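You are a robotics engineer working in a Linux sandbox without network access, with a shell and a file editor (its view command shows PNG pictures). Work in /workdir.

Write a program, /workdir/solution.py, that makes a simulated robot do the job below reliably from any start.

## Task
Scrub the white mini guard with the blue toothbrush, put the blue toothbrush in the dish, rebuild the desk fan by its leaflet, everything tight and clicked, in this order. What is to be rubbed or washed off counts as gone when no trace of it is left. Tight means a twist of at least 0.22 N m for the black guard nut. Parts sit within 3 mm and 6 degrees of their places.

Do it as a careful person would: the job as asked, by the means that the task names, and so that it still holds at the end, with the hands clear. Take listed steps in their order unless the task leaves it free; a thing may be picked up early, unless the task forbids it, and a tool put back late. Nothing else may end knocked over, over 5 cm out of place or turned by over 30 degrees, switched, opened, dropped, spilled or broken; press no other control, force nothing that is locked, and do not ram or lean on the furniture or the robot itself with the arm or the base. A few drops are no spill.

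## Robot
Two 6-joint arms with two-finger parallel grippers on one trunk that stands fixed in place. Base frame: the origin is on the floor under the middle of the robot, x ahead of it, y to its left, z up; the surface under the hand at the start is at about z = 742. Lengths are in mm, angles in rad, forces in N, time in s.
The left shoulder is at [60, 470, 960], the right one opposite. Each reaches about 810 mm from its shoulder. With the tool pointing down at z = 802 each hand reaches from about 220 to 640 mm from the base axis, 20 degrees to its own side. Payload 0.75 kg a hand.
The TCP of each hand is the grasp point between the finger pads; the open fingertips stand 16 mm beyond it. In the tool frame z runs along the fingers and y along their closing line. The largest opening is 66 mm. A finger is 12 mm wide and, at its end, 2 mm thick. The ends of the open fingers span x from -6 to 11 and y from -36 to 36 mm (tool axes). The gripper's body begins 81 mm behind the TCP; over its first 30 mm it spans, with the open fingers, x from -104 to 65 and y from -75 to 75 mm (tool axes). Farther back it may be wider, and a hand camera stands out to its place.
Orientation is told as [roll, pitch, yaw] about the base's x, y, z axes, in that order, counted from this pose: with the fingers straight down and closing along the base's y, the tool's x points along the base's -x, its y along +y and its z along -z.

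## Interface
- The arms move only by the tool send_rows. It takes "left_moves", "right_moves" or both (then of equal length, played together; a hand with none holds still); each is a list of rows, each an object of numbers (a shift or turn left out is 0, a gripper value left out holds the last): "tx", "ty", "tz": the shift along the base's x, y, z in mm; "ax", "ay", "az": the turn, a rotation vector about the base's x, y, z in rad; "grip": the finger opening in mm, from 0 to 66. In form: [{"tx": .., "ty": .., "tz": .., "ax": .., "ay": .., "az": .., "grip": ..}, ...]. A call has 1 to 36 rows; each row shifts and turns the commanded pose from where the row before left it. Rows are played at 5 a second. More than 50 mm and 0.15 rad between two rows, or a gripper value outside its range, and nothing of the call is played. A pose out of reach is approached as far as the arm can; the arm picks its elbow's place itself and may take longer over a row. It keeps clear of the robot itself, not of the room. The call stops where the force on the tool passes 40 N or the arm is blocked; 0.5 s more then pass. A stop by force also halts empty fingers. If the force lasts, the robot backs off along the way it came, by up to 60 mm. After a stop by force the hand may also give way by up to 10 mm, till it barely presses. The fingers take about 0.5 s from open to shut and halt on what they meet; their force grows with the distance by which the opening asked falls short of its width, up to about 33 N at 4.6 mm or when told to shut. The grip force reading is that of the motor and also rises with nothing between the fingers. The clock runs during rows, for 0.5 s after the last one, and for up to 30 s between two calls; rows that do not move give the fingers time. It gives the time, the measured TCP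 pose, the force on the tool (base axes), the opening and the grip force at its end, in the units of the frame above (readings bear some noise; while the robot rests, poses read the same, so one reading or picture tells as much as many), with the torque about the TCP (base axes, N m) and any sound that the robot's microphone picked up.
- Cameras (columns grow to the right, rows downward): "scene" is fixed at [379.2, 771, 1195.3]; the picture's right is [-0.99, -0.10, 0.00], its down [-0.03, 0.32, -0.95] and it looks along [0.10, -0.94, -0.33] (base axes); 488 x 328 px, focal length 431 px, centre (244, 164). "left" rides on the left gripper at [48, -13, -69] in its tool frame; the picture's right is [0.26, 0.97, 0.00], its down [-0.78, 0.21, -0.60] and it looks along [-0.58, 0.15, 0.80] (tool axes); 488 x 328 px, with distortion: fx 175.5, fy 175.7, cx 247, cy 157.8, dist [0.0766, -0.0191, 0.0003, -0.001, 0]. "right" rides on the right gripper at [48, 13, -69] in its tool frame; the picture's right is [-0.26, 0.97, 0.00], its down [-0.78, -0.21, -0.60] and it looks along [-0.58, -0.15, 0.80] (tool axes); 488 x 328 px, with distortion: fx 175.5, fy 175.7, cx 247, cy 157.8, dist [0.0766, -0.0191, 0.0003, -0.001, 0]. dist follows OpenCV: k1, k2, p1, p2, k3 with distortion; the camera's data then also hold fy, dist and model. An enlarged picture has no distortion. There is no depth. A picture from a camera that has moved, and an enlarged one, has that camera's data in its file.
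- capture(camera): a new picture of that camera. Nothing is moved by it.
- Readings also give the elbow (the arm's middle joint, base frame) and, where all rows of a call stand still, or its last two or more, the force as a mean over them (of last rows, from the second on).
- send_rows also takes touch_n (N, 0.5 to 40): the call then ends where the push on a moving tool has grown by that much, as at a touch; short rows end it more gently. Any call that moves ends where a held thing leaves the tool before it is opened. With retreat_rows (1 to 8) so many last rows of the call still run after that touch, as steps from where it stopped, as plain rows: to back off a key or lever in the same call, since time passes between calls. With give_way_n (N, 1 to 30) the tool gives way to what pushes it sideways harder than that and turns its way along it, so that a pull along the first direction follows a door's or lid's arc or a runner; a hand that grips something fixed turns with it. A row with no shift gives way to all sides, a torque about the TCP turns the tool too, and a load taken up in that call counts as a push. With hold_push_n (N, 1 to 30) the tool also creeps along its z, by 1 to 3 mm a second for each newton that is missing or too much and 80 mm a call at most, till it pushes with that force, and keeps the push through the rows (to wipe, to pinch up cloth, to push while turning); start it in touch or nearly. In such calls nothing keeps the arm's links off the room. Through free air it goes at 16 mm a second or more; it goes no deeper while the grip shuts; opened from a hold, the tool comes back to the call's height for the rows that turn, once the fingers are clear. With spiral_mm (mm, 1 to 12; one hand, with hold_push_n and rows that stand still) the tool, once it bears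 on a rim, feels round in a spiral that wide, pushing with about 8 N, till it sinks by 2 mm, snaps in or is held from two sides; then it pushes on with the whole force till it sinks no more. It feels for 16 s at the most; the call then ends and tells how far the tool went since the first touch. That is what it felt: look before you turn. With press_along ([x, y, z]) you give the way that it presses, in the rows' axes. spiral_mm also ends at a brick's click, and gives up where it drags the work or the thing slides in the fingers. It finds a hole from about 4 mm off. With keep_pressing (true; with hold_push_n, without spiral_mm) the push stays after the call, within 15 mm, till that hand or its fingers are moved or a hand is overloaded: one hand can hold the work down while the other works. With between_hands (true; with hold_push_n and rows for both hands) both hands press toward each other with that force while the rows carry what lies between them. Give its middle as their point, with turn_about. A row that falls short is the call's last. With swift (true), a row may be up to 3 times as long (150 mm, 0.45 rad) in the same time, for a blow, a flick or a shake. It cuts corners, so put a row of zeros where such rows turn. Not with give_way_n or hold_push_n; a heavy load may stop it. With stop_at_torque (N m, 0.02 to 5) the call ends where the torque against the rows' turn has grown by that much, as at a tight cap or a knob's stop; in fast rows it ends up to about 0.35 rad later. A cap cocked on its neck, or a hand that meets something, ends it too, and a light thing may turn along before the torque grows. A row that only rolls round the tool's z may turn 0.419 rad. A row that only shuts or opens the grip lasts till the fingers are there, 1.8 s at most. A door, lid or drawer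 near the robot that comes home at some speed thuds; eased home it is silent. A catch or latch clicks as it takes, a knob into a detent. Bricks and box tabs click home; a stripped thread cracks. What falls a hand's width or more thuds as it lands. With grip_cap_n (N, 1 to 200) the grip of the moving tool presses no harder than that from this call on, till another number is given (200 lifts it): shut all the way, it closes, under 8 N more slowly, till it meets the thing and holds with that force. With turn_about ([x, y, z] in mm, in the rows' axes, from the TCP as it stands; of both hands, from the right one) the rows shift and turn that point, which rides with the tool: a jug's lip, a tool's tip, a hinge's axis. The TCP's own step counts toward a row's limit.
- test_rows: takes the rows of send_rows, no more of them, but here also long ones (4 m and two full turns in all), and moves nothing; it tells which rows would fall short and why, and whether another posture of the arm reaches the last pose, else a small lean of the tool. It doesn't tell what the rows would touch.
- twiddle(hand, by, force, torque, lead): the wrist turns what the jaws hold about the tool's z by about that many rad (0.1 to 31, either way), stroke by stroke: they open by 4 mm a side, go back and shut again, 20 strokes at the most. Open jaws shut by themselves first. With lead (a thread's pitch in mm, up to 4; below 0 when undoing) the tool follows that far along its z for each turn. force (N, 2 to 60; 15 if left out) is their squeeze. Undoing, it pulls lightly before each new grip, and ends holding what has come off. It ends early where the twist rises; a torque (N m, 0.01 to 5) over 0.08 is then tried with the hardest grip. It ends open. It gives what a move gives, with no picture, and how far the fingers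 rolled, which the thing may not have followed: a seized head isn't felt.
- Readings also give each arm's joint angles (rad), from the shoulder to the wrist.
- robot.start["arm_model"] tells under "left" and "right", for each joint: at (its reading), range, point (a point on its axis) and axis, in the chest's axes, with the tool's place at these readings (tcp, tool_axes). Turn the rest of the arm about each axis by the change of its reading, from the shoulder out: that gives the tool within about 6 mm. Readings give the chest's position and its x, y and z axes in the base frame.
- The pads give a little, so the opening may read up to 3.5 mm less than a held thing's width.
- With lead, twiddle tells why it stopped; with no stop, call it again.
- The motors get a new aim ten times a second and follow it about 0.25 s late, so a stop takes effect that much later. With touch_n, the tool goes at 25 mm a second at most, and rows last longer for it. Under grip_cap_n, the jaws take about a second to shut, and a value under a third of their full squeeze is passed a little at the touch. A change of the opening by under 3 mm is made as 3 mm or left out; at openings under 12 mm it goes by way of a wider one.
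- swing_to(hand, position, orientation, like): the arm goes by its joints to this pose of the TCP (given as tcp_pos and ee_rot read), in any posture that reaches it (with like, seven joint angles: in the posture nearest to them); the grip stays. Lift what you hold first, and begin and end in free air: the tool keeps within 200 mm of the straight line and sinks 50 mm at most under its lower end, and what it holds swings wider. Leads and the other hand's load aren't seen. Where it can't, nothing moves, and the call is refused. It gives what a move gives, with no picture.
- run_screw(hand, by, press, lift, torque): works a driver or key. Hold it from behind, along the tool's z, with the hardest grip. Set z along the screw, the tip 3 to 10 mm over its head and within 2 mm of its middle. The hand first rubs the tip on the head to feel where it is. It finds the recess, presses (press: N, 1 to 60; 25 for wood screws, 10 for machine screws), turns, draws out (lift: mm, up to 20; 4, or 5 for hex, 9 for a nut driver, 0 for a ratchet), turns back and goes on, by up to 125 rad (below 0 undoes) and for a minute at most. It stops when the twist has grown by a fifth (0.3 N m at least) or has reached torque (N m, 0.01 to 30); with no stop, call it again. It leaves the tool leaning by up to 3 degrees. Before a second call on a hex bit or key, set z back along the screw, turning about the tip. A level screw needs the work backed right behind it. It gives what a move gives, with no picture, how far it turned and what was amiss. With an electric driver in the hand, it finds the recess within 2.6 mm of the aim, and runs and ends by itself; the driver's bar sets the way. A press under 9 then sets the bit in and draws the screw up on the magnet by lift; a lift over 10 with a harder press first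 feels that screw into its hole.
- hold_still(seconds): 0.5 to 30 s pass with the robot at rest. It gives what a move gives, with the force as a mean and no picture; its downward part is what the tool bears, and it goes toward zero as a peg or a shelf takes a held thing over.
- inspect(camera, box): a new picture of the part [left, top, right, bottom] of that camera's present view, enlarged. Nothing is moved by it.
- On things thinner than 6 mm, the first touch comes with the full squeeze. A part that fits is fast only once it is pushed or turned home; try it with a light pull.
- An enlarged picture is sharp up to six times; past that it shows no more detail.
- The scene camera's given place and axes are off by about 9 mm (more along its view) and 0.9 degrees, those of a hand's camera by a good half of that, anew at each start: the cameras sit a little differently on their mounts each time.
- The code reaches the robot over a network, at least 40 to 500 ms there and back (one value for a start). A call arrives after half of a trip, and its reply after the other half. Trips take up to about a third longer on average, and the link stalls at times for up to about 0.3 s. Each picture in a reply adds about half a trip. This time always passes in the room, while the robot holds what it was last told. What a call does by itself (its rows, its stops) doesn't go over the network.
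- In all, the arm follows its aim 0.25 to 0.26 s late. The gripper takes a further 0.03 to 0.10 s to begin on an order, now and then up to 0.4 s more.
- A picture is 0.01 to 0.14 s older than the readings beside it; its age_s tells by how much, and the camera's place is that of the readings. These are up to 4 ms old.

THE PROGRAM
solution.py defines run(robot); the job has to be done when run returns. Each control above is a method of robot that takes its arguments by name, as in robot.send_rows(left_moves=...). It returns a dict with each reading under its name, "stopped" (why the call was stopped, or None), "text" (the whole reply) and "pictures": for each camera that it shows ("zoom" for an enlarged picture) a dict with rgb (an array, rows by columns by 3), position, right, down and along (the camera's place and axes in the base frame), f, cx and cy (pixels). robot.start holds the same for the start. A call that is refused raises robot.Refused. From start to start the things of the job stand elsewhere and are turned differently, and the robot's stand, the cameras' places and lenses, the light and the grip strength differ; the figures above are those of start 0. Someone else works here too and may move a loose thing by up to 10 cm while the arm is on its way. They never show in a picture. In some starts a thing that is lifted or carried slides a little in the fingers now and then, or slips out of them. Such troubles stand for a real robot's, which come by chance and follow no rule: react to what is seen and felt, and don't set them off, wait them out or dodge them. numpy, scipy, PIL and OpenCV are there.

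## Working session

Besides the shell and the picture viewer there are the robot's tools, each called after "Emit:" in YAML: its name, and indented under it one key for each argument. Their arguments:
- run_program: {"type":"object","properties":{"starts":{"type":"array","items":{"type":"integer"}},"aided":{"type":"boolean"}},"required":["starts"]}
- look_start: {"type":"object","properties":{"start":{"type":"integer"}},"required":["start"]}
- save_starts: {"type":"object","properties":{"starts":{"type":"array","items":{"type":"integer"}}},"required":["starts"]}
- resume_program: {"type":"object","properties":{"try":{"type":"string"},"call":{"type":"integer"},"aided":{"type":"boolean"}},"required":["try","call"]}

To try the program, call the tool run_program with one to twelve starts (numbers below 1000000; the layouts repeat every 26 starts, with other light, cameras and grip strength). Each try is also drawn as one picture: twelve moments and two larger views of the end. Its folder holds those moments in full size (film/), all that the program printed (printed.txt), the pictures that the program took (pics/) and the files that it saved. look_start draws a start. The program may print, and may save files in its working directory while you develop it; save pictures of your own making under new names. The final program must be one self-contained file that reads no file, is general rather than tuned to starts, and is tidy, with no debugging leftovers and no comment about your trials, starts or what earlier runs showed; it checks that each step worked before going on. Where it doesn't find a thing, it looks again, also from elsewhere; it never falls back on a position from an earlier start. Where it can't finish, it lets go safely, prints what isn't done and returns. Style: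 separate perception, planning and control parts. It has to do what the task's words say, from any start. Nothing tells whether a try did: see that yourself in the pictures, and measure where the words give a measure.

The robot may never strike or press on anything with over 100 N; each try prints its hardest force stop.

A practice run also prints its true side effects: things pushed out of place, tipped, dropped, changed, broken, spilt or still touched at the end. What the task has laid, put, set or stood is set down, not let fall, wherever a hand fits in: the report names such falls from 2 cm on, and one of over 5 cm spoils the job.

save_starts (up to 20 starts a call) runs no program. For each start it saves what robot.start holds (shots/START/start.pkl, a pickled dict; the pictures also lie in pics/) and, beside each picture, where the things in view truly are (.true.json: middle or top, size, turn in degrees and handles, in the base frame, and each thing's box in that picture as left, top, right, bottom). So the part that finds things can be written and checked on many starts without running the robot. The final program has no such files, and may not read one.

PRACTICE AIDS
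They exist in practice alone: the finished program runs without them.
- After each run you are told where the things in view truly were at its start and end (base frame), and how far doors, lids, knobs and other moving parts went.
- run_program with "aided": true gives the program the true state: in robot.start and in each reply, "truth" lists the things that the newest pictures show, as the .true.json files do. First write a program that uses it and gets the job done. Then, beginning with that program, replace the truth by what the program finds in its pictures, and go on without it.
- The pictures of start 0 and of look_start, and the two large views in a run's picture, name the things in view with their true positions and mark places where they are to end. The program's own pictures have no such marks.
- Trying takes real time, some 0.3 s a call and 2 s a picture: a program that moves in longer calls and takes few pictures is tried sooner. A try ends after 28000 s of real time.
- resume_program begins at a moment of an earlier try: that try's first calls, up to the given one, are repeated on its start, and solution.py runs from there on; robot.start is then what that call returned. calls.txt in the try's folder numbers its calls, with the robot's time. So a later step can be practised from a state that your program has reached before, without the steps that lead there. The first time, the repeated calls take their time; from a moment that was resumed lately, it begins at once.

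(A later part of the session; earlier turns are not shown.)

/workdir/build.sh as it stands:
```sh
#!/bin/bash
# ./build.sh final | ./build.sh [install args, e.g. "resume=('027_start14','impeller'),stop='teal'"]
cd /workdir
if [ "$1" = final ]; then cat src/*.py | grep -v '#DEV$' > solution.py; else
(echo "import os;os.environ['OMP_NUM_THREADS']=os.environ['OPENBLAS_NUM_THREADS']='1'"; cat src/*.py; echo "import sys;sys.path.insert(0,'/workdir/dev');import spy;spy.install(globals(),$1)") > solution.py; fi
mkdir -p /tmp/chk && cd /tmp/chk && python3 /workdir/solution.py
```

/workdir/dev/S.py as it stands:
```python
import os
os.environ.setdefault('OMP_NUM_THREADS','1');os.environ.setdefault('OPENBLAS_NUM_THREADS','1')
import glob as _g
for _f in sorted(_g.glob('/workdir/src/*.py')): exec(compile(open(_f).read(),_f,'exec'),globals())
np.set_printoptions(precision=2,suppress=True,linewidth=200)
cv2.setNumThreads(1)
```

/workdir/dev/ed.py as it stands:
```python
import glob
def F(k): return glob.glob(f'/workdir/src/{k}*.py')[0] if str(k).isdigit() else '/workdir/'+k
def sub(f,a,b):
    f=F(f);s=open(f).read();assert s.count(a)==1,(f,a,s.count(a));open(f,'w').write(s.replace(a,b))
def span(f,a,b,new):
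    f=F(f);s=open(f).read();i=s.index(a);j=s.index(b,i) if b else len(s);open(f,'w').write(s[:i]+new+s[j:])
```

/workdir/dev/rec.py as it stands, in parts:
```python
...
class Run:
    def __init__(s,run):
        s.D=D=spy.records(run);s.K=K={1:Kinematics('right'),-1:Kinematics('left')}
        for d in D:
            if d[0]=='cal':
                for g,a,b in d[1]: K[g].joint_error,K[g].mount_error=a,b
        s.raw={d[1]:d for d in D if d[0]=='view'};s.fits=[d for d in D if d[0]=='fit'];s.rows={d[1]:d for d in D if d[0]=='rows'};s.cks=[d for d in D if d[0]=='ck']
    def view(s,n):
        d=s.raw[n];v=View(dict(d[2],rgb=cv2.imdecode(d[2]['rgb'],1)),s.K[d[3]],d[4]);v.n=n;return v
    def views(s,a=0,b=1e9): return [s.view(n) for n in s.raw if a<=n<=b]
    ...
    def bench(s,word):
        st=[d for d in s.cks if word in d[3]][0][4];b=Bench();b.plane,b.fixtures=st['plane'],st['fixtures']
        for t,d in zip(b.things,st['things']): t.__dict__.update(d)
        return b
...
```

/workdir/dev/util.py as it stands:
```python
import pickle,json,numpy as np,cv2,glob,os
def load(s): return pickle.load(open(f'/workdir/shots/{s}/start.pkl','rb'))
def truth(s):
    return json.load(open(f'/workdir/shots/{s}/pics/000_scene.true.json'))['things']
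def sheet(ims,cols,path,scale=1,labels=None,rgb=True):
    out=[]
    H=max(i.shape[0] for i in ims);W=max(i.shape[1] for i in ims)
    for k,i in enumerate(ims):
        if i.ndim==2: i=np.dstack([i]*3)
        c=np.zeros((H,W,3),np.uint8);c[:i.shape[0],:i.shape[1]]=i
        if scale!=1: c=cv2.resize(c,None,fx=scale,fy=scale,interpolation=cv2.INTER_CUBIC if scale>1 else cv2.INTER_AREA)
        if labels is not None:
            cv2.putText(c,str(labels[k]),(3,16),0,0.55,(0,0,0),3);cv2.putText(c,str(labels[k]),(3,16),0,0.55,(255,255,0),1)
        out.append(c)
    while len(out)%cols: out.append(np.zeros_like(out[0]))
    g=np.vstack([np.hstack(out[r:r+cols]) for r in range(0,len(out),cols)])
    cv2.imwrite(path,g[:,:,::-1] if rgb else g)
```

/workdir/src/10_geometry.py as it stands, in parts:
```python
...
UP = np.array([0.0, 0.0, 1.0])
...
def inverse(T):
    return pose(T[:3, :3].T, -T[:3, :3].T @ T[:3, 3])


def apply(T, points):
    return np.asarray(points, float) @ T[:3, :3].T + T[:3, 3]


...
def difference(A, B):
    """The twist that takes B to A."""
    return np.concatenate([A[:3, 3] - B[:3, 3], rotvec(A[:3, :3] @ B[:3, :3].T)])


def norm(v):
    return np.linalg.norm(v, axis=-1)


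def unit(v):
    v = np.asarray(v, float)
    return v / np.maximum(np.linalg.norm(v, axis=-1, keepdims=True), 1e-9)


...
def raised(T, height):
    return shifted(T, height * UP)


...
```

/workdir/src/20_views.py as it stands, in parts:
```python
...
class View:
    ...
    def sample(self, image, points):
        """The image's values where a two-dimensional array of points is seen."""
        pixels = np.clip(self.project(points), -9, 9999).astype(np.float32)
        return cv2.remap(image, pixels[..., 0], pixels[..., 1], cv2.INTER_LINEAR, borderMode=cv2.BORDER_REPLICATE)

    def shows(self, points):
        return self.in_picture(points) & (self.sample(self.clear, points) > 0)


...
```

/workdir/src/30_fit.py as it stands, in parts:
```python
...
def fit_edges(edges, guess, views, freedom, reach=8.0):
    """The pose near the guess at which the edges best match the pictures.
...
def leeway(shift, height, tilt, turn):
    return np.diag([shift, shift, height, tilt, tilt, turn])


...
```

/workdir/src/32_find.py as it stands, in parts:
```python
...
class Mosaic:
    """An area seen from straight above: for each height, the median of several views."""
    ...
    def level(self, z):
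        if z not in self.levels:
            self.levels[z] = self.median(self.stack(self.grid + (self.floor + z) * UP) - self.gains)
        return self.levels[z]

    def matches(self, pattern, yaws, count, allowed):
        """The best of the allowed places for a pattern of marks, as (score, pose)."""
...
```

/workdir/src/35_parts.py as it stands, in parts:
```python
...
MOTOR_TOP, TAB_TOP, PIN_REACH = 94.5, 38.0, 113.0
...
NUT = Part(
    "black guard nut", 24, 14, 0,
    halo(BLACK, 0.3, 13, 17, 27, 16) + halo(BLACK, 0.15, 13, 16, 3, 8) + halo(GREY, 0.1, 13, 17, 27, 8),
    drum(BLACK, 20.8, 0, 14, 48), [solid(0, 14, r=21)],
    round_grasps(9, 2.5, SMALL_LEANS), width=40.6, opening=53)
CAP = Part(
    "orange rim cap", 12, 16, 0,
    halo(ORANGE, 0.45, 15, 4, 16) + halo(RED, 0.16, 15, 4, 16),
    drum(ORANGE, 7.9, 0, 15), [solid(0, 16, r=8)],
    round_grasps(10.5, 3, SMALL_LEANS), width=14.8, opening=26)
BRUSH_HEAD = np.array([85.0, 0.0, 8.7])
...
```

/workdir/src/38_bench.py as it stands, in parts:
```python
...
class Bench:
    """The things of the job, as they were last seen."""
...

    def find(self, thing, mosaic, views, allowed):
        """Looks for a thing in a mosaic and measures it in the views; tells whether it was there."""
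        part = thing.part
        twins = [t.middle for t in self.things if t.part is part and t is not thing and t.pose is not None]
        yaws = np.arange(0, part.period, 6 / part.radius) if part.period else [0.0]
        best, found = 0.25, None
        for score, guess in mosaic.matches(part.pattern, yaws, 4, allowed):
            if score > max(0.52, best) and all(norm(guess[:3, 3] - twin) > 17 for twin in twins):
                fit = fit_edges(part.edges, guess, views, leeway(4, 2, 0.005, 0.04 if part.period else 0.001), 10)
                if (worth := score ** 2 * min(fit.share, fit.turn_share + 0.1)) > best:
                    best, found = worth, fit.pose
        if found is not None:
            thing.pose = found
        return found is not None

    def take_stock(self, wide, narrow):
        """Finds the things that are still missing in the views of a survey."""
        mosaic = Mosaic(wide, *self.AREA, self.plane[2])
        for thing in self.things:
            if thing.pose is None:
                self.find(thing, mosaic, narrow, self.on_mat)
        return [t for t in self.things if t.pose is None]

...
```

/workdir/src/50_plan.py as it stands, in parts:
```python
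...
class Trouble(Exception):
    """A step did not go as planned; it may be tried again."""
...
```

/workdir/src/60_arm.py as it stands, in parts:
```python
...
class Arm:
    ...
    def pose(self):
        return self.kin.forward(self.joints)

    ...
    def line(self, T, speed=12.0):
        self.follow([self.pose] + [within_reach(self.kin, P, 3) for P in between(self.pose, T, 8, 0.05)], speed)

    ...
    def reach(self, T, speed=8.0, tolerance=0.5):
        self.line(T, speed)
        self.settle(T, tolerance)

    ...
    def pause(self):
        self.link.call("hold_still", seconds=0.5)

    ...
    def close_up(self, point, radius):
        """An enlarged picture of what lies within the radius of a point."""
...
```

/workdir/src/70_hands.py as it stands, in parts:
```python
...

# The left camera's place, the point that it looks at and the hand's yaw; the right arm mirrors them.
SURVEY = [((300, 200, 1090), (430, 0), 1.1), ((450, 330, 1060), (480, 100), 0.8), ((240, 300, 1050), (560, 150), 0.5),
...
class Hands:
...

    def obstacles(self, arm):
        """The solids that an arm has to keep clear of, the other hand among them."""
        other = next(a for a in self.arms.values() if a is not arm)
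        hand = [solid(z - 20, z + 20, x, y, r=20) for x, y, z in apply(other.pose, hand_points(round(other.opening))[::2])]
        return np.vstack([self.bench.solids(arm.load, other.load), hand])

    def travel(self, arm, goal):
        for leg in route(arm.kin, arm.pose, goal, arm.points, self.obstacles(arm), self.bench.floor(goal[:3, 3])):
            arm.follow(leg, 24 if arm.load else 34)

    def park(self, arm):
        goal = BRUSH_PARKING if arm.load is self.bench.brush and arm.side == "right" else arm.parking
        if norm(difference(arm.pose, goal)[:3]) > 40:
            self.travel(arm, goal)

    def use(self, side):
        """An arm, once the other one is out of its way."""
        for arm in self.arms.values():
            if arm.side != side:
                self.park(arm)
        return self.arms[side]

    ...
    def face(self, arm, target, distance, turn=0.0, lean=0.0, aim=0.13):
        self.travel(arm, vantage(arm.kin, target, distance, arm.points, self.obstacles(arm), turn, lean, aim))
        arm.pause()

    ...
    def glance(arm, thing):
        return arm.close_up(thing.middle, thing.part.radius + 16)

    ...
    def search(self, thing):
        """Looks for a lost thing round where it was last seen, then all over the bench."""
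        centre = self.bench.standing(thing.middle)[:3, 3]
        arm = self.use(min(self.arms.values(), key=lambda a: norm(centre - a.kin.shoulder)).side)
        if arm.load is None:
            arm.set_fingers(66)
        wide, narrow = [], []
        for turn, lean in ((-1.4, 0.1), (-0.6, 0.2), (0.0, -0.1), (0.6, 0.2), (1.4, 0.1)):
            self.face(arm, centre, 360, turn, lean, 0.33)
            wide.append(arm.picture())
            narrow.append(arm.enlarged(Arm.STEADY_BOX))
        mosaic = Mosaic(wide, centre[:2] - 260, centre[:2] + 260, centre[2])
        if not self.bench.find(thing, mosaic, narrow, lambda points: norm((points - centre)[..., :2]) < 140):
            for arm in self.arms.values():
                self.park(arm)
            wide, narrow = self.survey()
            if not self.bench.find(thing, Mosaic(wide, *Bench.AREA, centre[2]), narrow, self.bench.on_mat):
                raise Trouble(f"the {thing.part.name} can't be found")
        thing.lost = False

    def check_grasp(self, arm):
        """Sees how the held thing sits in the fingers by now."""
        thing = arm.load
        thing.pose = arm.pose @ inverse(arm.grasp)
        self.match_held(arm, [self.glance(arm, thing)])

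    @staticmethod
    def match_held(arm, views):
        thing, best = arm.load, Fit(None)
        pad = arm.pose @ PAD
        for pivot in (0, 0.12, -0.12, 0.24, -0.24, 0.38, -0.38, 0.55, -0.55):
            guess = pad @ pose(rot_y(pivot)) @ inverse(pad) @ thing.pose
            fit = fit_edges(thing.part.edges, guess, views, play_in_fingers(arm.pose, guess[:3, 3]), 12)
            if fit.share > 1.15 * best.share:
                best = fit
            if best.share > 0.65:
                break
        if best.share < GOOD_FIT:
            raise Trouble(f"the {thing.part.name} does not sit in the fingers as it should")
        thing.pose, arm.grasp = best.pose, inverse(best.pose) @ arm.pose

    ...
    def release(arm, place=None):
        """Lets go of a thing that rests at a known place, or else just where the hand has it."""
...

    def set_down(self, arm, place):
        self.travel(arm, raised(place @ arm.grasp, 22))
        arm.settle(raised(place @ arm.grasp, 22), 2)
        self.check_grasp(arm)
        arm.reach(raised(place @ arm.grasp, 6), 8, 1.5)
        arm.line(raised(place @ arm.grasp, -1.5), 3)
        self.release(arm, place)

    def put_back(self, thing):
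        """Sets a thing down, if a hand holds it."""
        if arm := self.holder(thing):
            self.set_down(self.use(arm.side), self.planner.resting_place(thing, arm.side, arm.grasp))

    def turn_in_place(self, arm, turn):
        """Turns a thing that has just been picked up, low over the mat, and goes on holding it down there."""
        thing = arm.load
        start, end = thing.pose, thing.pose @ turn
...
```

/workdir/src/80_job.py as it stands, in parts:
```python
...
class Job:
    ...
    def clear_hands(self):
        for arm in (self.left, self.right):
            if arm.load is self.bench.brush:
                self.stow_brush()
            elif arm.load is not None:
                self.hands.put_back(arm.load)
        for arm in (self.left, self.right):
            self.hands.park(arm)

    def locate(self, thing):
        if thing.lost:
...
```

```bash
cd /workdir && head -40 runs/041_start42/trace.txt | cut -c1-200; cat src/32_find.py; cat dev/rec.py
```

```text
0 0 ===== find the things cpu 0
72 63 cal 0.42 [-19.4   4.5  -3.4  22.5  51.   -2.1  -4.2   1.3   2.2] [ 29.4   3.5   4.7 -58.2 -23.4 -50.    1.5   4.5  -6.9]
72 63   fit motor take_stock 0.79/0.5 at [ 393.1 -144.6  739.8] d 0.6 0.4 -2.2 /-4 3 11
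72 63   fit white take_stock 0.96/0.9 at [386.9 107.  740.8] d -0.6 -0.5 -1.2 /1 4 14
72 63   fit teal take_stock 0.71/0.7 at [ 623.6 -156.5  738.9] d 1.1 -1.5 -3.1 /4 5 10
72 63   fit yellow take_stock 0.92/1.0 at [614.5 118.9 739.5] d 2.0 -1.1 -2.5 /-0 7 -0
72 63   fit yellow take_stock 0.21/1.0 at [593.7 132.6 740. ] d -3.8 2.6 -2.0 /1 0 -0
72 63   fit yellow take_stock 0.36/0.9 at [625.7 127.  738.2] d -1.8 -3.0 -3.8 /-1 1 0
72 63   fit yellow take_stock 0.31/0.9 at [616.5 112.  745.8] d -1.0 9.5 3.8 /-4 -1 0
72 63   fit blue take_stock 0.81/0.9 at [ 426.4 -286.6  740.7] d 1.4 0.9 -1.3 /-1 4 12
72 63   fit blue take_stock 0.81/0.9 at [ 426.5 -286.6  740.7] d -18.5 -1.6 -1.3 /-1 4 12
72 63   fit blue take_stock 0.82/0.9 at [ 426.3 -286.6  740.8] d 21.3 0.9 -1.2 /-0 4 12
72 63   fit dish take_stock 0.84/0.8 at [ 273.4 -170.5  741. ] d 0.9 7.0 -1.0 /-1 12 -22
72 63   fit black take_stock 0.33/1.0 at [627.4  75.7 748.5] d 2.4 5.7 6.5 /-3 4 0
72 63   fit black take_stock 0.62/1.0 at [387.8 -49.6 740.3] d 0.3 -2.1 -1.7 /-0 1 0
72 63   fit black take_stock 0.18/1.0 at [ 350.5 -300.8  739.3] d -7.0 1.7 -2.7 /-0 1 0
72 63   fit black take_stock 0.21/1.0 at [ 374.4 -302.7  744.8] d -8.1 -2.7 2.8 /-0 -0 0
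72 63   fit orange take_stock 0.98/1.0 at [290.3 -31.1 742.1] d -2.2 6.4 0.1 /0 0 -0
72 63   fit orange take_stock 0.87/1.0 at [484.1 -94.5 741.6] d -0.9 0.5 -0.4 /1 -1 -0
72 63   fit orange take_stock 0.19/1.0 at [ 729.6 -176.4  746.8] d 7.1 1.1 4.8 /0 0 -0
72 63   fit orange take_stock 0.44/1.0 at [609.9 128.1 746.7] d 2.4 -4.4 4.7 /-0 0 -0
72 63   fit orange take_stock 0.87/1.0 at [484.1 -94.5 741.6] d -0.9 0.5 -0.4 /1 -1 -0
72 63   fit orange take_stock 0.19/1.0 at [ 729.6 -176.4  746.8] d 7.1 1.1 4.8 /0 0 -0
72 63   fit orange take_stock 0.44/1.0 at [609.9 128.1 746.7] d 2.4 -4.4 4.7 /-0 0 -0
144 162 cal 0.39 [-19.9   5.3  -3.5  22.3  51.1  -1.7  -4.3   1.5   2.2] [ 30.    5.    3.4 -57.8 -23.  -50.1   1.1   4.6  -7. ]
144 162   fit black take_stock 0.19/1.0 at [ 357.1 -301.2  742. ] d -0.4 1.3 -0.0 /0 0 0
144 162   fit black take_stock 0.57/0.9 at [387.8 -49.1 740.2] d 0.3 0.9 -1.8 /-3 3 0
144 162   fit black take_stock 0.33/0.8 at [627.1  77.  748.1] d 4.6 4.5 6.1 /-6 9 0
216 257 cal 0.39 [-20.6   5.3  -3.2  22.   51.   -1.7  -4.4   1.6   2.2] [ 29.9   6.    2.6 -57.7 -22.9 -50.3   1.1   4.7  -6.9]
216 257   fit black take_stock 0.52/0.9 at [388.  -49.8 741. ] d 3.0 2.7 -1.0 /-19 1 0
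216 257   fit black take_stock 0.21/1.0 at [ 354.1 -301.3  741.9] d -3.4 1.2 -0.1 /1 1 -0
218 301 !! Trying to find the things: not found: black guard nut.
218 301 recover
290 365 cal 0.42 [-19.1   5.1  -3.1  21.8  51.3  -1.3  -4.3   1.5   2. ] [ 30.2   4.3   4.3 -58.1 -23.1 -50.1   1.1   4.3  -6.6]
290 365   fit black take_stock 0.61/1.0 at [387.5 -49.3 740.1] d -0.0 0.7 -1.9 /-1 0 0
290 365   fit black take_stock 0.34/1.0 at [626.5  77.3 747.6] d 4.0 4.8 5.6 /-3 5 -0
290 365   fit black take_stock 0.19/1.0 at [ 357.5 -301.   741.7] d -0.0 1.5 -0.3 /-0 -0 -0
362 447 cal 0.39 [-19.4   5.   -2.6  22.   50.7  -1.2  -4.5   1.6   2.2] [ 30.2   4.9   4.  -57.8 -23.2 -50.2   1.    4.6  -6.7]
362 447   fit black take_stock 0.57/0.9 at [387.6 -49.3 740.1] d 0.1 3.2 -1.9 /-5 2 0
362 447   fit black take_stock 0.20/1.0 at [ 356.5 -301.2  742. ] d -1.0 1.3 -0.0 /0 0 0
# ======================================================================
# Perception: finding parts on the bench
# ======================================================================

def marks(tone, contrast, z, inside, outside):
    """Pairs of places at a height z, the tone being higher by the contrast at the first of each."""
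    inside, outside = np.broadcast_arrays(np.array(inside, float)[..., :2], np.array(outside, float)[..., :2])
    return [(tuple(tone / contrast), z, a, b) for a, b in zip(inside, outside)]


def halo(tone, contrast, z, inside, outside, count=12):
    return marks(tone, contrast, z, inside * spokes(count), outside * spokes(count))


def stripe(tone, contrast, z, xs, inside, outside):
    return marks(tone, contrast, z, [(x, s * inside) for x in xs for s in (1, -1)],
                 [(x, s * outside) for x in xs for s in (1, -1)])


class Mosaic:
    """An area seen from straight above: for each height, the median of several views."""

    CELL = 2.5

    def __init__(self, views, low, high, floor):
        self.views, self.floor = views, floor
        self.grid = np.stack(np.meshgrid(*(np.arange(a, b, self.CELL) for a, b in zip(low, high)), [0.0],
                                         indexing="ij"), -1)[:, :, 0]
        self.levels = {}
        self.gains = np.zeros((len(views), 1, 1, 3), np.float32)
        sparse_stack = self.stack(self.grid[::4, ::4] + floor * UP)
        for _ in range(3):
            excess = sparse_stack - self.gains - self.median(sparse_stack - self.gains)
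            self.gains[:, 0, 0] += np.nan_to_num(self.median(excess.reshape(len(views), -1, 3).swapaxes(0, 1)))

    @staticmethod
    def median(stack):
        ordered, count = np.sort(stack, 0), np.isfinite(stack).sum(0, keepdims=True)
        return (np.take_along_axis(ordered, count // 2, 0) + np.take_along_axis(ordered, (count - 1) // 2, 0))[0] / 2

    def stack(self, points):
        return np.array([np.where((view.shows(points) & (unit(view.eye - points)[..., 2] > 0.5))[..., None],
                                  view.sample(view.log_colour, points), np.nan) for view in self.views])

    def level(self, z):
        if z not in self.levels:
            self.levels[z] = self.median(self.stack(self.grid + (self.floor + z) * UP) - self.gains)
        return self.levels[z]

    def matches(self, pattern, yaws, count, allowed):
        """The best of the allowed places for a pattern of marks, as (score, pose)."""
        rim = int(max(norm(p) for mark in pattern for p in mark[2:]) / self.CELL) + 2
        tones = {(tone, z): np.pad(self.level(z) @ np.float32(tone), rim, constant_values=np.nan)
                 for tone, z in {mark[:2] for mark in pattern}}
        rows, columns = self.grid.shape[:2]
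        scores = np.zeros((len(yaws), rows, columns), np.float32)
        for score, yaw in zip(scores, yaws):
            for tone, z, *places in pattern:
                (i, j), (k, m) = np.rint(np.array(places) @ rot_z(yaw)[:2, :2].T / self.CELL).astype(int) + rim
                contrast = tones[tone, z][i:i + rows, j:j + columns] - tones[tone, z][k:k + rows, m:m + columns]
                score += np.clip(cv2.patchNaNs(contrast, 0), -0.5, 1) / len(pattern)
        scores = ndimage.gaussian_filter(scores, 0.6, mode=("wrap", "nearest", "nearest"))
        best, found = np.where(allowed(self.grid), scores.max(0), -1), []
        for _ in range(count):
            i, j = np.unravel_index(best.argmax(), best.shape)
            found.append((float(best[i, j]), upright(self.grid[i, j] + self.floor * UP, yaws[scores[:, i, j].argmax()])))
            best[norm(self.grid - self.grid[i, j]) < 18] = -1
        return found


"""load a dev run: R=Run('027_start14'); R.views {n:View}; R.fits; R.rows; R.show(ns)"""
from S import *
from util import *
from logs import draw,top,side,ortho,groups,tri
import spy,sys
PARTS={p.name:p for p in list(globals().values()) if isinstance(p,Part)}
class Run:
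    def __init__(s,run):
        s.D=D=spy.records(run);s.K=K={1:Kinematics('right'),-1:Kinematics('left')}
        for d in D:
            if d[0]=='cal':
                for g,a,b in d[1]: K[g].joint_error,K[g].mount_error=a,b
        s.raw={d[1]:d for d in D if d[0]=='view'};s.fits=[d for d in D if d[0]=='fit'];s.rows={d[1]:d for d in D if d[0]=='rows'};s.cks=[d for d in D if d[0]=='ck']
    def view(s,n):
        d=s.raw[n];v=View(dict(d[2],rgb=cv2.imdecode(d[2]['rgb'],1)),s.K[d[3]],d[4]);v.n=n;return v
    def views(s,a=0,b=1e9): return [s.view(n) for n in s.raw if a<=n<=b]
    def tool(s,n,h):
        r=s.rows[n][3];k=s.K[1 if h=='right' else -1]
        return k.forward(k.joints(pose(Rotation.from_euler('xyz',r[h+'_ee_rot']).as_matrix()@TOOL_DOWN,r[h+'_tcp_pos']))+k.joint_error)
    def cmd(s,n,h):
        k=s.K[1 if h=='right' else -1];T=s.rows[n][4][h]
        for r in s.rows[n][2].get(h+'_moves',[]): T=nudged(T,np.array([r.get(x,0) for x in('tx','ty','tz','ax','ay','az')],float))
        return k.forward(k.joints(T)+k.joint_error)
    def bench(s,word):
        st=[d for d in s.cks if word in d[3]][0][4];b=Bench();b.plane,b.fixtures=st['plane'],st['fixtures']
        for t,d in zip(b.things,st['things']): t.__dict__.update(d)
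        return b
    def show(s,ns,cols=4,w=360,path='/workdir/v/a.png'):
        ims=[];L=[]
        for n in ns:
            F=[f for f in s.fits if f[1]==n and len(f[4])<6]
            f=max(F,key=lambda f:f[8]) if F else None
            for m in (f[4] if f else [n]):
                v=s.view(m);k=w/max(v.rgb.shape[1],v.rgb.shape[0]*1.25)
                ims.append(draw(v,PARTS[f[2]].edges,f[7],k) if f and f[2] in PARTS else cv2.resize(v.rgb,None,fx=k,fy=k,interpolation=cv2.INTER_AREA));L.append(f'{m}'+(' %.2f'%f[8] if f else ''))
        sheet(ims,min(cols,len(ims)),path,labels=L)
if __name__=='__main__':
    Run(sys.argv[1]).show([int(a) for a in sys.argv[2:]],w=int(os.environ.get('W',360)),cols=int(os.environ.get('C',4)))
```

```bash
cd /workdir && cat src/12_solids.py src/30_fit.py; cat dev/an25.py; sed -n 1,200p src/20_views.py | grep -n "def \|^class " 
```

```text
def solid(bottom, top, x=0.0, y=0.0, half=(0, 0), r=0.0, hole=-1e6):
    """An upright prism: a rectangle of these half sizes grown by r, hollow out to `hole`."""
    return [x, y, 0.0, *half, hole, r, bottom, top]


def block(xs, ys, top):
    return solid(-50, top, sum(xs) / 2, sum(ys) / 2, ((xs[1] - xs[0]) / 2, (ys[1] - ys[0]) / 2))


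def placed(solids, T):
    """Upright prisms that hold these solids once they are moved by T."""
    out = np.array(solids, float)
    half_height, slant = (out[:, 8] - out[:, 7]) / 2, norm(T[2, :2])
    middle = apply(T, np.column_stack([out[:, :2], out[:, 7] + half_height]))
    rise = abs(T[2, 2]) * half_height + out[:, 3:5] @ np.abs(T[2, :2]) + slant * out[:, 6]
    out[:, :2], out[:, 2], out[:, 7], out[:, 8] = middle[:, :2], yaw_of(T), middle[:, 2] - rise, middle[:, 2] + rise
    return out


def outline(solids):
    """Points round the top and bottom of each solid."""
    points = []
    for x, y, _, half_x, half_y, _, r, bottom, top in solids:
        out = spokes(4 * math.ceil(0.8 + r / 16))
        points += [np.sign(out) * [half_x, half_y, 0] + r * out + [x, y, z] for z in (bottom, top)]
    return np.vstack(points)


def gaps(points, solids):
    """For each solid, its distance from the nearest of the points; negative if one is inside."""
    x, y, yaw, half_x, half_y, hole, r, bottom, top = solids.T
    dx, dy, z = points[:, :1] - x, points[:, 1:2] - y, points[:, 2:]

    def corner(a, b):
        return np.where((a > 0) & (b > 0), np.sqrt(a * a + b * b), np.maximum(a, b))

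    core = corner(np.abs(dx * np.cos(yaw) + dy * np.sin(yaw)) - half_x, np.abs(dy * np.cos(yaw) - dx * np.sin(yaw)) - half_y)
    return corner(np.maximum(core - r, hole - core), np.maximum(bottom - z, z - top)).min(0)


# ======================================================================
# Perception: fitting a part's edges to pictures
# ======================================================================

# A tone is a mix of log red, green and blue that is higher inside an edge than outside it.
LIGHT = np.array([1, 1, 1]) / 3
DARK = -LIGHT
BLACK = np.array([-0.8, -0.9, 1.0])
GREY = np.array([-0.4, -0.6, 1.0])
RED = np.array([1.0, -1.0, 0.0])
ORANGE = np.array([1.2, -0.3, -0.8])
YELLOW = np.array([0.3, 0.7, -0.9])
TEAL = np.array([-1.0, 0.8, 0.3])
BLUE = np.array([-0.8, 0.0, 1.0])

NEAR, FAR = 1, -1


def edge_rows(tone, points, along, outward=(0, 0, 0), radius=0.0, side=0):
    """Samples of an edge that is sharp, or rounded about the points by a radius."""
    rows = np.zeros((len(points), 15))
    rows[:, 0:3], rows[:, 3:6], rows[:, 6:9], rows[:, 9:12] = points, along, outward, tone
    rows[:, 12], rows[:, 13] = radius, side
    return rows


def both_outlines(rows):
    return np.vstack([rows + np.eye(15)[14] * flank for flank in (100, -100)])


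def ring(tone, r, z, count=36, x=0.0, y=0.0, side=0, wire=0.0):
    """A level circle; with a side, only its half that is NEAR to or FAR from the camera."""
    out = spokes(count)
    rows = edge_rows(tone, r * out + [x, y, z], np.cross(UP, out), 0 * out if wire else out, wire, side)
    return both_outlines(rows) if wire else rows


def spaced(a, b, count):
    return np.linspace(a, b, 2 * count + 1)[1::2]


def rod(tone, a, b, radius, count=6):
    return both_outlines(edge_rows(tone, spaced(a, b, count), unit(np.subtract(b, a)), radius=radius))


def flanks(tone, xs, half_width, z):
    """The two sides of a strip that lies along x."""
    return np.vstack([edge_rows(tone, spaced(*[(x, s * half_width, z) for x in xs], 5), (1, 0, 0), (0, s, 0)) for s in BOTH])


def spine(tone, sections, spacing):
    """The outline of a long body, from its oval sections (x, z, half width, half height)."""
    rows = []
    for a, b in itertools.pairwise(np.array(sections)):
        x, z, wide, high = spaced(a, b, max(2, round((b[0] - a[0]) / spacing))).T
        along = unit([b[0] - a[0], 0, b[1] - a[1]])
        rows.append(edge_rows(tone, np.column_stack([x, 0 * x, z]), along, np.outer(np.sqrt(wide ** 2 - high ** 2), [0, 1, 0]), high))
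    return both_outlines(np.vstack(rows))


def drum(tone, r, bottom, top, count=36):
    return np.vstack([ring(tone, r, top, count, side=FAR), ring(tone, r, bottom, count, side=NEAR),
                      rod(tone, (0, 0, bottom), (0, 0, top), r, count // 8)])


class Profiles:
    """How strongly the tone falls at each distance across each visible edge sample."""

    STEPS = np.linspace(-1, 1, 61)

    def __init__(self, edges, T, views, reach):
        self.offsets = self.STEPS * reach
        found = [self.of_view(edges, T, view) for view in views]
        self.points, self.normals, self.fall, self.pixel, self.rows = (np.concatenate(c) for c in zip(*found))
        self.moves = np.hstack([self.normals, np.cross(self.points - T[:3, 3], self.normals)])

    def of_view(self, edges, T, view):
        points, along, outward = apply(T, edges[:, :3]), edges[:, 3:6] @ T[:3, :3].T, edges[:, 6:9] @ T[:3, :3].T
        sight = unit(points - view.eye)
        normals = unit(np.cross(along, sight))
        bulge = (normals * outward).sum(1)
        normals *= np.sign(edges[:, 14] + bulge)[:, None]
        points = points + normals * (np.hypot(edges[:, 12], bulge) * (edges[:, 12] > 0))[:, None]
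        facing = edges[:, 13] * (outward * sight).sum(1) * np.sign(sight @ T[:3, 2]) >= 0
        rows = np.flatnonzero(facing & view.in_picture(points) & ~view.behind_fingers(points))
        points, normals = points[rows], normals[rows]
        pixel = view.to_camera(points)[:, 2] / view.lens.focal[0]
        if not len(rows):
            return points, normals, np.zeros((0, len(self.offsets))), pixel, rows
        step = self.offsets[1] - self.offsets[0]
        blur = max(step, 0.8 * np.median(pixel))
        lines = points[:, None] + self.offsets[:, None] * normals[:, None]
        colours = sum(view.sample(view.log_colour, lines + k * blur * along[rows, None]) for k in (-1, 0, 1)) / 3
        tones = np.einsum("nsc,nc->ns", colours, edges[rows, 9:12])
        fall = -3 * blur / step * ndimage.gaussian_filter1d(tones, blur / step, order=1, mode="nearest")
        return points, normals, np.maximum(fall, 0), pixel, rows

    def best_shift(self, twists):
        """The twist, of those given, that puts most of the edges on a fall of their tone."""
        index = np.rint((twists @ self.moves.T - self.offsets[0]) / (self.offsets[1] - self.offsets[0]))
        worth = np.pad(self.fall / (self.fall + 0.3), ((0, 0), (1, 1)))
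        index = np.clip(index.astype(int) + 1, 0, worth.shape[1] - 1)
        return twists[worth[np.arange(len(worth)), index].sum(1).argmax()]

    def peaks(self, window):
        """Offset and strength of the strongest fall near each sample."""
        fall, rows = self.fall, np.arange(len(self.fall))
        crest = (fall[:, 1:-1] >= fall[:, :-2]) & (fall[:, 1:-1] > fall[:, 2:])
        k = 1 + (crest * fall[:, 1:-1] * np.exp(-0.5 * (self.offsets[1:-1] / window[:, None]) ** 2)).argmax(1)
        a, b, c = fall[rows, k - 1], fall[rows, k], fall[rows, k + 1]
        fraction = np.clip(0.5 * (a - c) / np.minimum(a - 2 * b + c, -1e-9), -1, 1)
        return self.offsets[k] + fraction * (self.offsets[1] - self.offsets[0]), b * crest[rows, k - 1]


# The share of the edges that match, and that share weighted by how much they tell of the part's turn.
Fit = collections.namedtuple("Fit", "pose share turn_share", defaults=(0.0, 0.0))


def refine(edges, T, guess, views, freedom, pixel):
    """Draws the pose T onto the nearest edges in the pictures."""
    firmness = np.linalg.inv(freedom.T @ freedom)
    for window in (2.5, 2.0, 1.5, 1.0, 0.7, 0.5, 0.4):
        profiles = Profiles(edges, T, views, 2.5 * window + 4 * pixel)
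        if len(profiles.rows) < 12:
            return Fit(guess)
        slack = window + profiles.pixel
        offsets, strength = profiles.peaks(slack)
        weight = np.minimum(strength / 0.2, 1) ** 2 / (1 + (2 * offsets / slack) ** 2) ** 2 / (0.3 + 0.5 * profiles.pixel) ** 2
        J = profiles.moves
        T = nudged(T, np.linalg.solve(J.T * weight @ J + firmness, J.T * weight @ offsets - firmness @ difference(T, guess)))
    on_edge = (np.abs(offsets) < 0.5 + 0.7 * profiles.pixel) & (strength > 0.08)
    lever = np.abs(J[:, 3:] @ T[:3, 2])
    return Fit(T, float(on_edge.mean()), float((lever @ on_edge + 60) / (lever.sum() + 60)))


def fit_edges(edges, guess, views, freedom, reach=8.0):
    """The pose near the guess at which the edges best match the pictures.

    The rows of `freedom` are the twists by which the guess may well be off.
    """
    profiles = Profiles(edges, guess, views, 1.3 * reach)
    if len(profiles.rows) < 12:
        return Fit(guess)
    effect = np.abs(freedom @ profiles.moves.T).max(1)
    starts = [guess]
    if ways := [i for i in np.argsort(-effect)[:3] if effect[i] > 1.5]:
        steps = [np.linspace(-1, 1, 17) * min(2.5, reach / effect[i]) for i in ways]
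        starts.append(nudged(guess, profiles.best_shift(np.array(list(itertools.product(*steps))) @ freedom[ways])))
    return max((refine(edges, T, guess, views, freedom, np.median(profiles.pixel)) for T in starts),
               key=lambda fit: fit.share + 0.3 * fit.turn_share)


def leeway(shift, height, tilt, turn):
    return np.diag([shift, shift, height, tilt, tilt, turn])


def play_in_fingers(tool, origin):
    """The twists by which a held part, with its origin here, may have slid or pivoted."""
    axes, lever = tool[:3, :3].T, origin - (tool @ PAD)[:3, 3]
    twists = np.block([[axes, np.zeros((3, 3))], [np.cross(axes, lever), axes]])
    return twists * np.array([2.5, 0.8, 2.0, 0.03, 0.06, 0.05])[:, None]


from rec import *
import logs
def surveys():
    for r in ('027_start14','027_start1','037_start33','037_start40','037_start28','037_start29'):
        R=Run(r);V=R.views(0,72);yield r,[v for v in V if v.lens.dist is not None],[v for v in V if v.lens.dist is None]
    for r in ('015_start4','015_start5','015_start6','015_start10'):
        V=logs.views(r)[0];yield r,[v for v in V if v.lens.dist is not None],[v for v in V if v.lens.dist is None]
if __name__=='__main__':
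  P={'old':CAP.pattern,'a':halo(ORANGE,.5,13,4,17)+halo(RED,.16,13,4,17),'b':halo(ORANGE,.45,15,4,16)+halo(RED,.16,15,4,16),'c':halo(ORANGE,.45,15,4,16)+halo(RED,.2,7,3,18)}
  for r,wide,nar in surveys():
    b=Bench();m=Mosaic(wide,*Bench.AREA,742.);b.find(b.motor,m,nar,b.on_mat);print(r,len(wide))
    for k,p in P.items():
        print('  ',k,*['%.2f/%.2f(%d,%d)'%(s,fit_edges(CAP.edges,T,nar,leeway(4,2,.005,.001),10).share,*T[:2,3]) for s,T in m.matches(p,[0.],5,b.on_mat)])
5:class Lens:
8:    def __init__(self, picture):
14:    def project(self, v):
24:    def rays(self, pixels):
31:def finger_planes():
41:class View:
44:    def __init__(self, picture, kin, opening):
53:    def place(self, reading_noise=0.0):
59:    def to_camera(self, points):
62:    def project(self, points):
65:    def directions(self, pixels):
68:    def on_level(self, pixels, z):
73:    def behind_fingers(self, points):
86:    def clear(self):
95:    def log_colour(self):
98:    def in_picture(self, points):
103:    def sample(self, image, points):
108:    def shows(self, points):
112:def view_features(view):
121:def match_features(first, second):
140:def feature_tracks(views):
172:def calibrate(views, arms):
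```

```bash
cd /workdir/dev && cat > /tmp/e.py <<'EOF'
from ed import *
sub(32,'''    def __init__(self, views, low, high, floor):
        self.views, self.floor = views, floor
''','''    def __init__(self, views, low, high, floor, hidden):
        self.views, self.floor, self.hidden = views, floor, hidden
''')
sub(32,'''        return np.array([np.where((view.shows(points) & (unit(view.eye - points)[..., 2] > 0.5))[..., None],
                                  view.sample(view.log_colour, points), np.nan) for view in self.views])
''','''        def colours(view):
            seen = view.shows(points) & (unit(view.eye - points)[..., 2] > 0.5) & ~self.hidden(view.eye, points)
            return np.where(seen[..., None], view.sample(view.log_colour, points), np.nan)

        return np.array([colours(view) for view in self.views])
''')
sub(38,'''    def find(self, thing, mosaic, views, allowed):''','''    def behind_motor(self, eye, points):
        """Which of these points near the table the motor hides from an eye."""
        if self.motor.pose is None:
            return np.False_
        start, ray = points - self.motor.pose[:3, 3], eye - points
        passes = [norm((start + ray * (z - start[..., 2:]) / ray[..., 2:])[..., :2]) for z in (45, 70, MOTOR_TOP)]
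        return (np.min(passes, axis=0) < 48) & (start[..., 2] < 30)

    def find(self, thing, mosaic, views, allowed):''')
sub(38,'''                fit = fit_edges(part.edges, guess, views, leeway(4, 2, 0.005, 0.04 if part.period else 0.001), 10)
''','''                clear = [view for view in views if not self.behind_motor(view.eye, apply(guess, part.height * UP))]
                fit = fit_edges(part.edges, guess, clear or views, leeway(4, 2, 0.005, 0.04 if part.period else 0.001), 10)
''')
sub(38,'Mosaic(wide, *self.AREA, self.plane[2])','Mosaic(wide, *self.AREA, self.plane[2], self.behind_motor)')
sub(70,'centre[:2] + 260, centre[2])','centre[:2] + 260, centre[2], self.bench.behind_motor)')
sub(70,'''            if not self.bench.find(thing, Mosaic(wide, *Bench.AREA, centre[2]), narrow, self.bench.on_mat):''',
'''            mosaic = Mosaic(wide, *Bench.AREA, centre[2], self.bench.behind_motor)
            if not self.bench.find(thing, mosaic, narrow, self.bench.on_mat):''')
EOF
python3 - < /tmp/e.py
cat > an34.py <<'EOF'
"""finder scores on the first survey of runs"""
from rec import *
import S as SS
for r in sys.argv[1:]:
    R=Run(r);V=R.views(0,72);wide,nar=[v for v in V if v.lens.dist is not None],[v for v in V if v.lens.dist is None]
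    b=Bench();m=Mosaic(wide,*Bench.AREA,742.,b.behind_motor);print(r,end=' ')
    for t in b.things[:-1]:
        p=t.part;yaws=np.arange(0,p.period,6/p.radius) if p.period else [0.]
        o=[]
        for s,T in m.matches(p.pattern,yaws,3 if p in(NUT,CAP) else 1,b.on_mat):
            cl=[v for v in nar if not b.behind_motor(v.eye,apply(T,p.height*UP))] or nar
            f=fit_edges(p.edges,T,cl,leeway(4,2,.005,.04 if p.period else .001),10);o.append('%d/%d'%(100*s,100*min(f.share,f.turn_share+.1)))
        b.find(t,m,nar,b.on_mat);print(p.name[:3],*o,end=' | ')
    print(flush=True)
EOF
ls ../runs | tail -22 | tr '\n' ' '; echo; export OMP_NUM_THREADS=1; python3 an34.py 041_start42 041_start41 041_start44 037_start33 027_start14 > /tmp/a & python3 an34.py 037_start40 037_start28 037_start29 040_start43 027_start1 > /tmp/b; wait; cat /tmp/a /tmp/b
```

```text
030_start1 031_start1 032_start1 033_start1 034_start1 035_start14 036_start14 037_start28 037_start29 037_start33 037_start40 038_start28 038_start40 038_start43 039_start28 039_start40 039_start43 040_start40 040_start43 041_start41 041_start42 041_start44 
041_start42 mot 90/57 | whi 82/96 | tea 80/71 | yel 74/90 | blu 85/79 | dis 92/82 | bla 62/75 60/32 57/25 | ora 68/96 68/93 58/22 | 
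041_start41 mot 95/58 | whi 81/96 | tea 85/70 | yel 76/93 | blu 84/95 | dis 94/86 | bla 87/92 46/39 40/17 | ora 95/87 76/88 62/49 | 
041_start44 mot 98/52 | whi 83/95 | tea 83/65 | yel 80/89 | blu 83/98 | dis 95/80 | bla 83/89 60/24 56/24 | ora 98/96 87/93 56/40 | 
037_start33 mot 95/50 | whi 79/87 | tea 76/55 | yel 83/72 | blu 86/94 | dis 94/67 | bla 81/61 53/26 52/26 | ora 85/85 84/84 59/22 | 
027_start14 mot 98/52 | whi 84/96 | tea 84/68 | yel 74/94 | blu 86/98 | dis 94/81 | bla 88/93 63/34 54/26 | ora 89/92 72/81 72/93 | 
037_start40 mot 98/47 | whi 85/94 | tea 75/56 | yel 80/86 | blu 85/98 | dis 92/65 | bla 87/83 79/28 43/18 | ora 89/84 87/94 56/36 | 
037_start28 mot 98/65 | whi 80/95 | tea 82/71 | yel 80/89 | blu 89/96 | dis 98/80 | bla 89/87 60/29 49/21 | ora 94/88 92/91 62/40 | 
037_start29 mot 97/64 | whi 82/87 | tea 71/62 | yel 81/70 | blu 86/87 | dis 99/84 | bla 98/68 57/26 51/30 | ora 99/89 94/95 66/24 | 
040_start43 mot 97/67 | whi 83/91 | tea 82/71 | yel 79/84 | blu 86/91 | dis 99/86 | bla 94/88 54/40 51/26 | ora 93/90 90/87 65/37 | 
027_start1 mot 98/59 | whi 85/94 | tea 80/62 | yel 84/86 | blu 85/92 | dis 97/78 | bla 86/76 57/25 54/26 | ora 98/91 97/88 56/43 | 
```

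```bash
cd /workdir/dev && cat > /tmp/t.py <<'EOF'
from rec import *
ims=[]
for r in ('027_start14','041_start42'):
    R=Run(r);V=R.views(0,72);wide,nar=[v for v in V if v.lens.dist is not None],[v for v in V if v.lens.dist is None]
    b=Bench();m=Mosaic(wide,*Bench.AREA,742.,b.behind_motor);b.find(b.motor,m,nar,b.on_mat)
    for s,T in m.matches(CAP.pattern,[0.],3,b.on_mat): print(s,T[:2,3],fit_edges(CAP.edges,T,nar,leeway(4,2,.005,.001),10).pose[:3,3])
    L=np.nan_to_num(np.exp(m.level(13)));L=(L/np.percentile(L,98)*255).clip(0,255).astype(np.uint8)[20:200,100:290]
    ims.append(cv2.resize(L,None,fx=2.5,fy=2.5,interpolation=cv2.INTER_CUBIC))
sheet(ims,2,'/workdir/v/a.png')
EOF
python3 - < /tmp/t.py
```

```text
0.8906488418579102 [ 527.5 -140. ] [ 531.9 -151.9  746.3]
0.7256624698638916 [ 400.  -127.5] [ 407.2 -118.1  746.2]
0.7220792174339294 [ 532.5 -157.5] [ 531.9 -151.9  746.3]
0.6858949661254883 [292.5 -35. ] [290.1 -30.7 741.8]
0.6818428635597229 [485. -95.] [483.8 -93.9 741.1]
0.5887537002563477 [ 722.5 -175. ] [ 728.5 -172.2  747.3]
```

View /workdir/v/a.png

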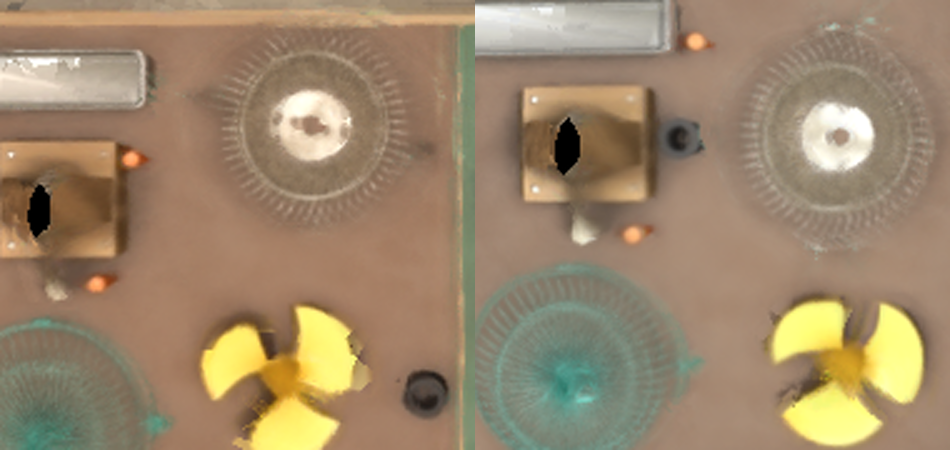

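```bash
cd /workdir/dev && cat > /tmp/e.py <<'EOF'
from ed import *
span(38,'''        twins = [t.middle''','''        if found is not None:''','''        twins = [t.pose for t in self.things if t.part is part and t is not thing and t.pose is not None]
        yaws = np.arange(0, part.period, 6 / part.radius) if part.period else [0.0]
        best, found = 0.23, None
        for score, guess in mosaic.matches(part.pattern, yaws, 4, allowed):
            if score > max(0.52, best):
                clear = [view for view in views if not self.behind_motor(view.eye, apply(guess, part.height * UP))]
                fit = fit_edges(part.edges, guess, clear or views, leeway(4, 2, 0.005, 0.04 if part.period else 0.001), 10)
                worth = score ** 2 * min(fit.share, fit.turn_share + 0.1)
                if worth > best and all(norm(difference(fit.pose, twin)[:3]) > 12 for twin in twins):
                    best, found = worth, fit.pose
''')
span(70,'''    def check_grasp(self, arm):''','''    @staticmethod
    def match_held''','''    def check_grasp(self, arm):
        """Sees how the held thing sits in the fingers by now.

        A hand hides the brush from its own camera, so it shows it to the other one.
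        """
        thing, watcher = arm.load, arm
        if thing is self.bench.brush:
            self.park(arm)
            watcher = self.other(arm)
            self.face(watcher, (arm.pose @ inverse(arm.grasp))[:3, 3] + 15 * UP, 380, 0.0, 0.9)
        thing.pose = arm.pose @ inverse(arm.grasp)
        views = [self.glance(watcher, thing)]
        self.match_held(arm, views if watcher is arm else views + [arm.close_up(apply(thing.pose, BRUSH_HEAD), 30)])

''')
sub(70,'''    def obstacles(self, arm):
        """The solids that an arm has to keep clear of, the other hand among them."""
        other = next(a for a in self.arms.values() if a is not arm)
''','''    def other(self, arm):
        return next(a for a in self.arms.values() if a is not arm)

    def obstacles(self, arm):
        """The solids that an arm has to keep clear of, the other hand among them."""
        other = self.other(arm)
''')
sub(70,'''        for arm in self.arms.values():
            if arm.side != side:
                self.park(arm)
        return self.arms[side]''','''        self.park(self.other(self.arms[side]))
        return self.arms[side]''')
span(70,'''    def set_down(self, arm, place):''','''    def put_back''','''    def set_down(self, arm, place):
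        """Sets the held thing down; if its hold can't be made out, it has to be looked for afterward."""
        thing = arm.load
        if thing is not self.bench.brush:
            self.travel(arm, raised(place @ arm.grasp, 22))
            arm.pause()
        try:
            self.check_grasp(arm)
        except Askew:
            thing.lost = True
        self.travel(self.use(arm.side), raised(place @ arm.grasp, 22))
        arm.reach(raised(place @ arm.grasp, 6), 8, 1.5)
        arm.line(raised(place @ arm.grasp, -1.5), 3)
        self.release(arm, place)

''')
sub(70,'''            raise Trouble(f"the {thing.part.name} does not sit in the fingers as it should")''','''            raise Askew(f"the {thing.part.name} does not sit in the fingers as it should")''')
sub(70,'''# The left camera's place''','''class Askew(Trouble):
    """A held thing can't be made out where the fingers should have it."""


# The left camera's place''')
span(80,'''        self.hands.park(arm)
        arm.pause()
        brush.pose =''','''        slid = ''','''        self.hands.check_grasp(arm)
''')
EOF
python3 - < /tmp/e.py; cd ..; cd dev; python3 dry.py 15 | cut -c1-300; cd ..; ./build.sh "resume=('041_start41','put the tooth'),troubles=3"
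```

```text
15 whL0 blR3 wwwworR10 whL0 nuL4 yeL2 teR1 orR2 orL9  887s/10
```

Emit:
resume_program:
  try: "041_start41"
  call: 401

```text
start 41: the program ran to its end; ended at 976 s after 174 calls; force stops 1, the hardest at 40 N; side effects: none; picture: runs/042_start41/film.png
truly, at the start (base frame, mm): blue toothbrush middle [419.0, -282.0, 759.0], turned -177.0 degrees; white mini guard middle [383.0, 91.0, 769.0], turned -93.0 degrees; dish top [275.0, -171.0, 746.0], turned -90.0 degrees; teal front guard middle [625.0, -161.0, 765.0], turned -180.0 degrees; black guard nut middle [578.0, 242.0, 749.0], turned 134.0 degrees; yellow impeller middle [637.0, 85.0, 762.0], turned 111.0 degrees; orange rim cap middle [343.0, -69.0, 750.0], turned 154.0 degrees; orange rim cap middle [399.0, 267.0, 750.0], turned 2.0 degrees; yellow shaft cap middle [318.0, 301.0, 753.0], turned 90.0 degrees; brass thumb nut middle [265.0, 300.0, 749.0], turned 90.0 degrees; front motor shield middle [400.0, 331.0, 756.0], turned -90.0 degrees; white thermal fuse middle [318.0, 356.0, 754.0], turned -90.0 degrees; brass thumb nut middle [265.0, 352.0, 749.0], turned 90.0 degrees; rotor middle [515.0, 321.0, 820.0], turned 90.0 degrees; dish middle [275.0, -171.0, 748.0], turned -90.0 degrees; drilled block middle [515.0, 321.0, 764.0], turned 90.0 degrees
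truly, at the end (base frame, mm): blue toothbrush middle [259.0, -158.0, 752.0], turned 92.0 degrees; white mini guard middle [396.0, 95.0, 769.0], turned 43.0 degrees; dish top [275.0, -171.0, 746.0], turned -90.0 degrees; teal front guard middle [625.0, -161.0, 765.0], turned -180.0 degrees; black guard nut middle [578.0, 242.0, 749.0], turned 134.0 degrees; yellow impeller middle [637.0, 85.0, 762.0], turned 111.0 degrees; orange rim cap middle [337.0, -69.0, 750.0], turned 151.0 degrees; orange rim cap middle [399.0, 267.0, 750.0], turned 2.0 degrees; brush rest middle [390.0, -284.0, 752.0], turned -87.0 degrees; black capacitor middle [327.0, 418.0, 757.0], turned -90.0 degrees; dish middle [275.0, -171.0, 748.0], turned -90.0 degrees; blue bearing cover middle [330.0, 504.0, 754.0], turned 90.0 degrees; brass thumb nut middle [265.0, 456.0, 749.0], turned 90.0 degrees; brass thumb nut middle [265.0, 404.0, 749.0], turned 90.0 degrees; white thermal fuse middle [318.0, 356.0, 754.0], turned -90.0 degrees; brass thumb nut middle [265.0, 352.0, 749.0], turned 90.0 degrees
```

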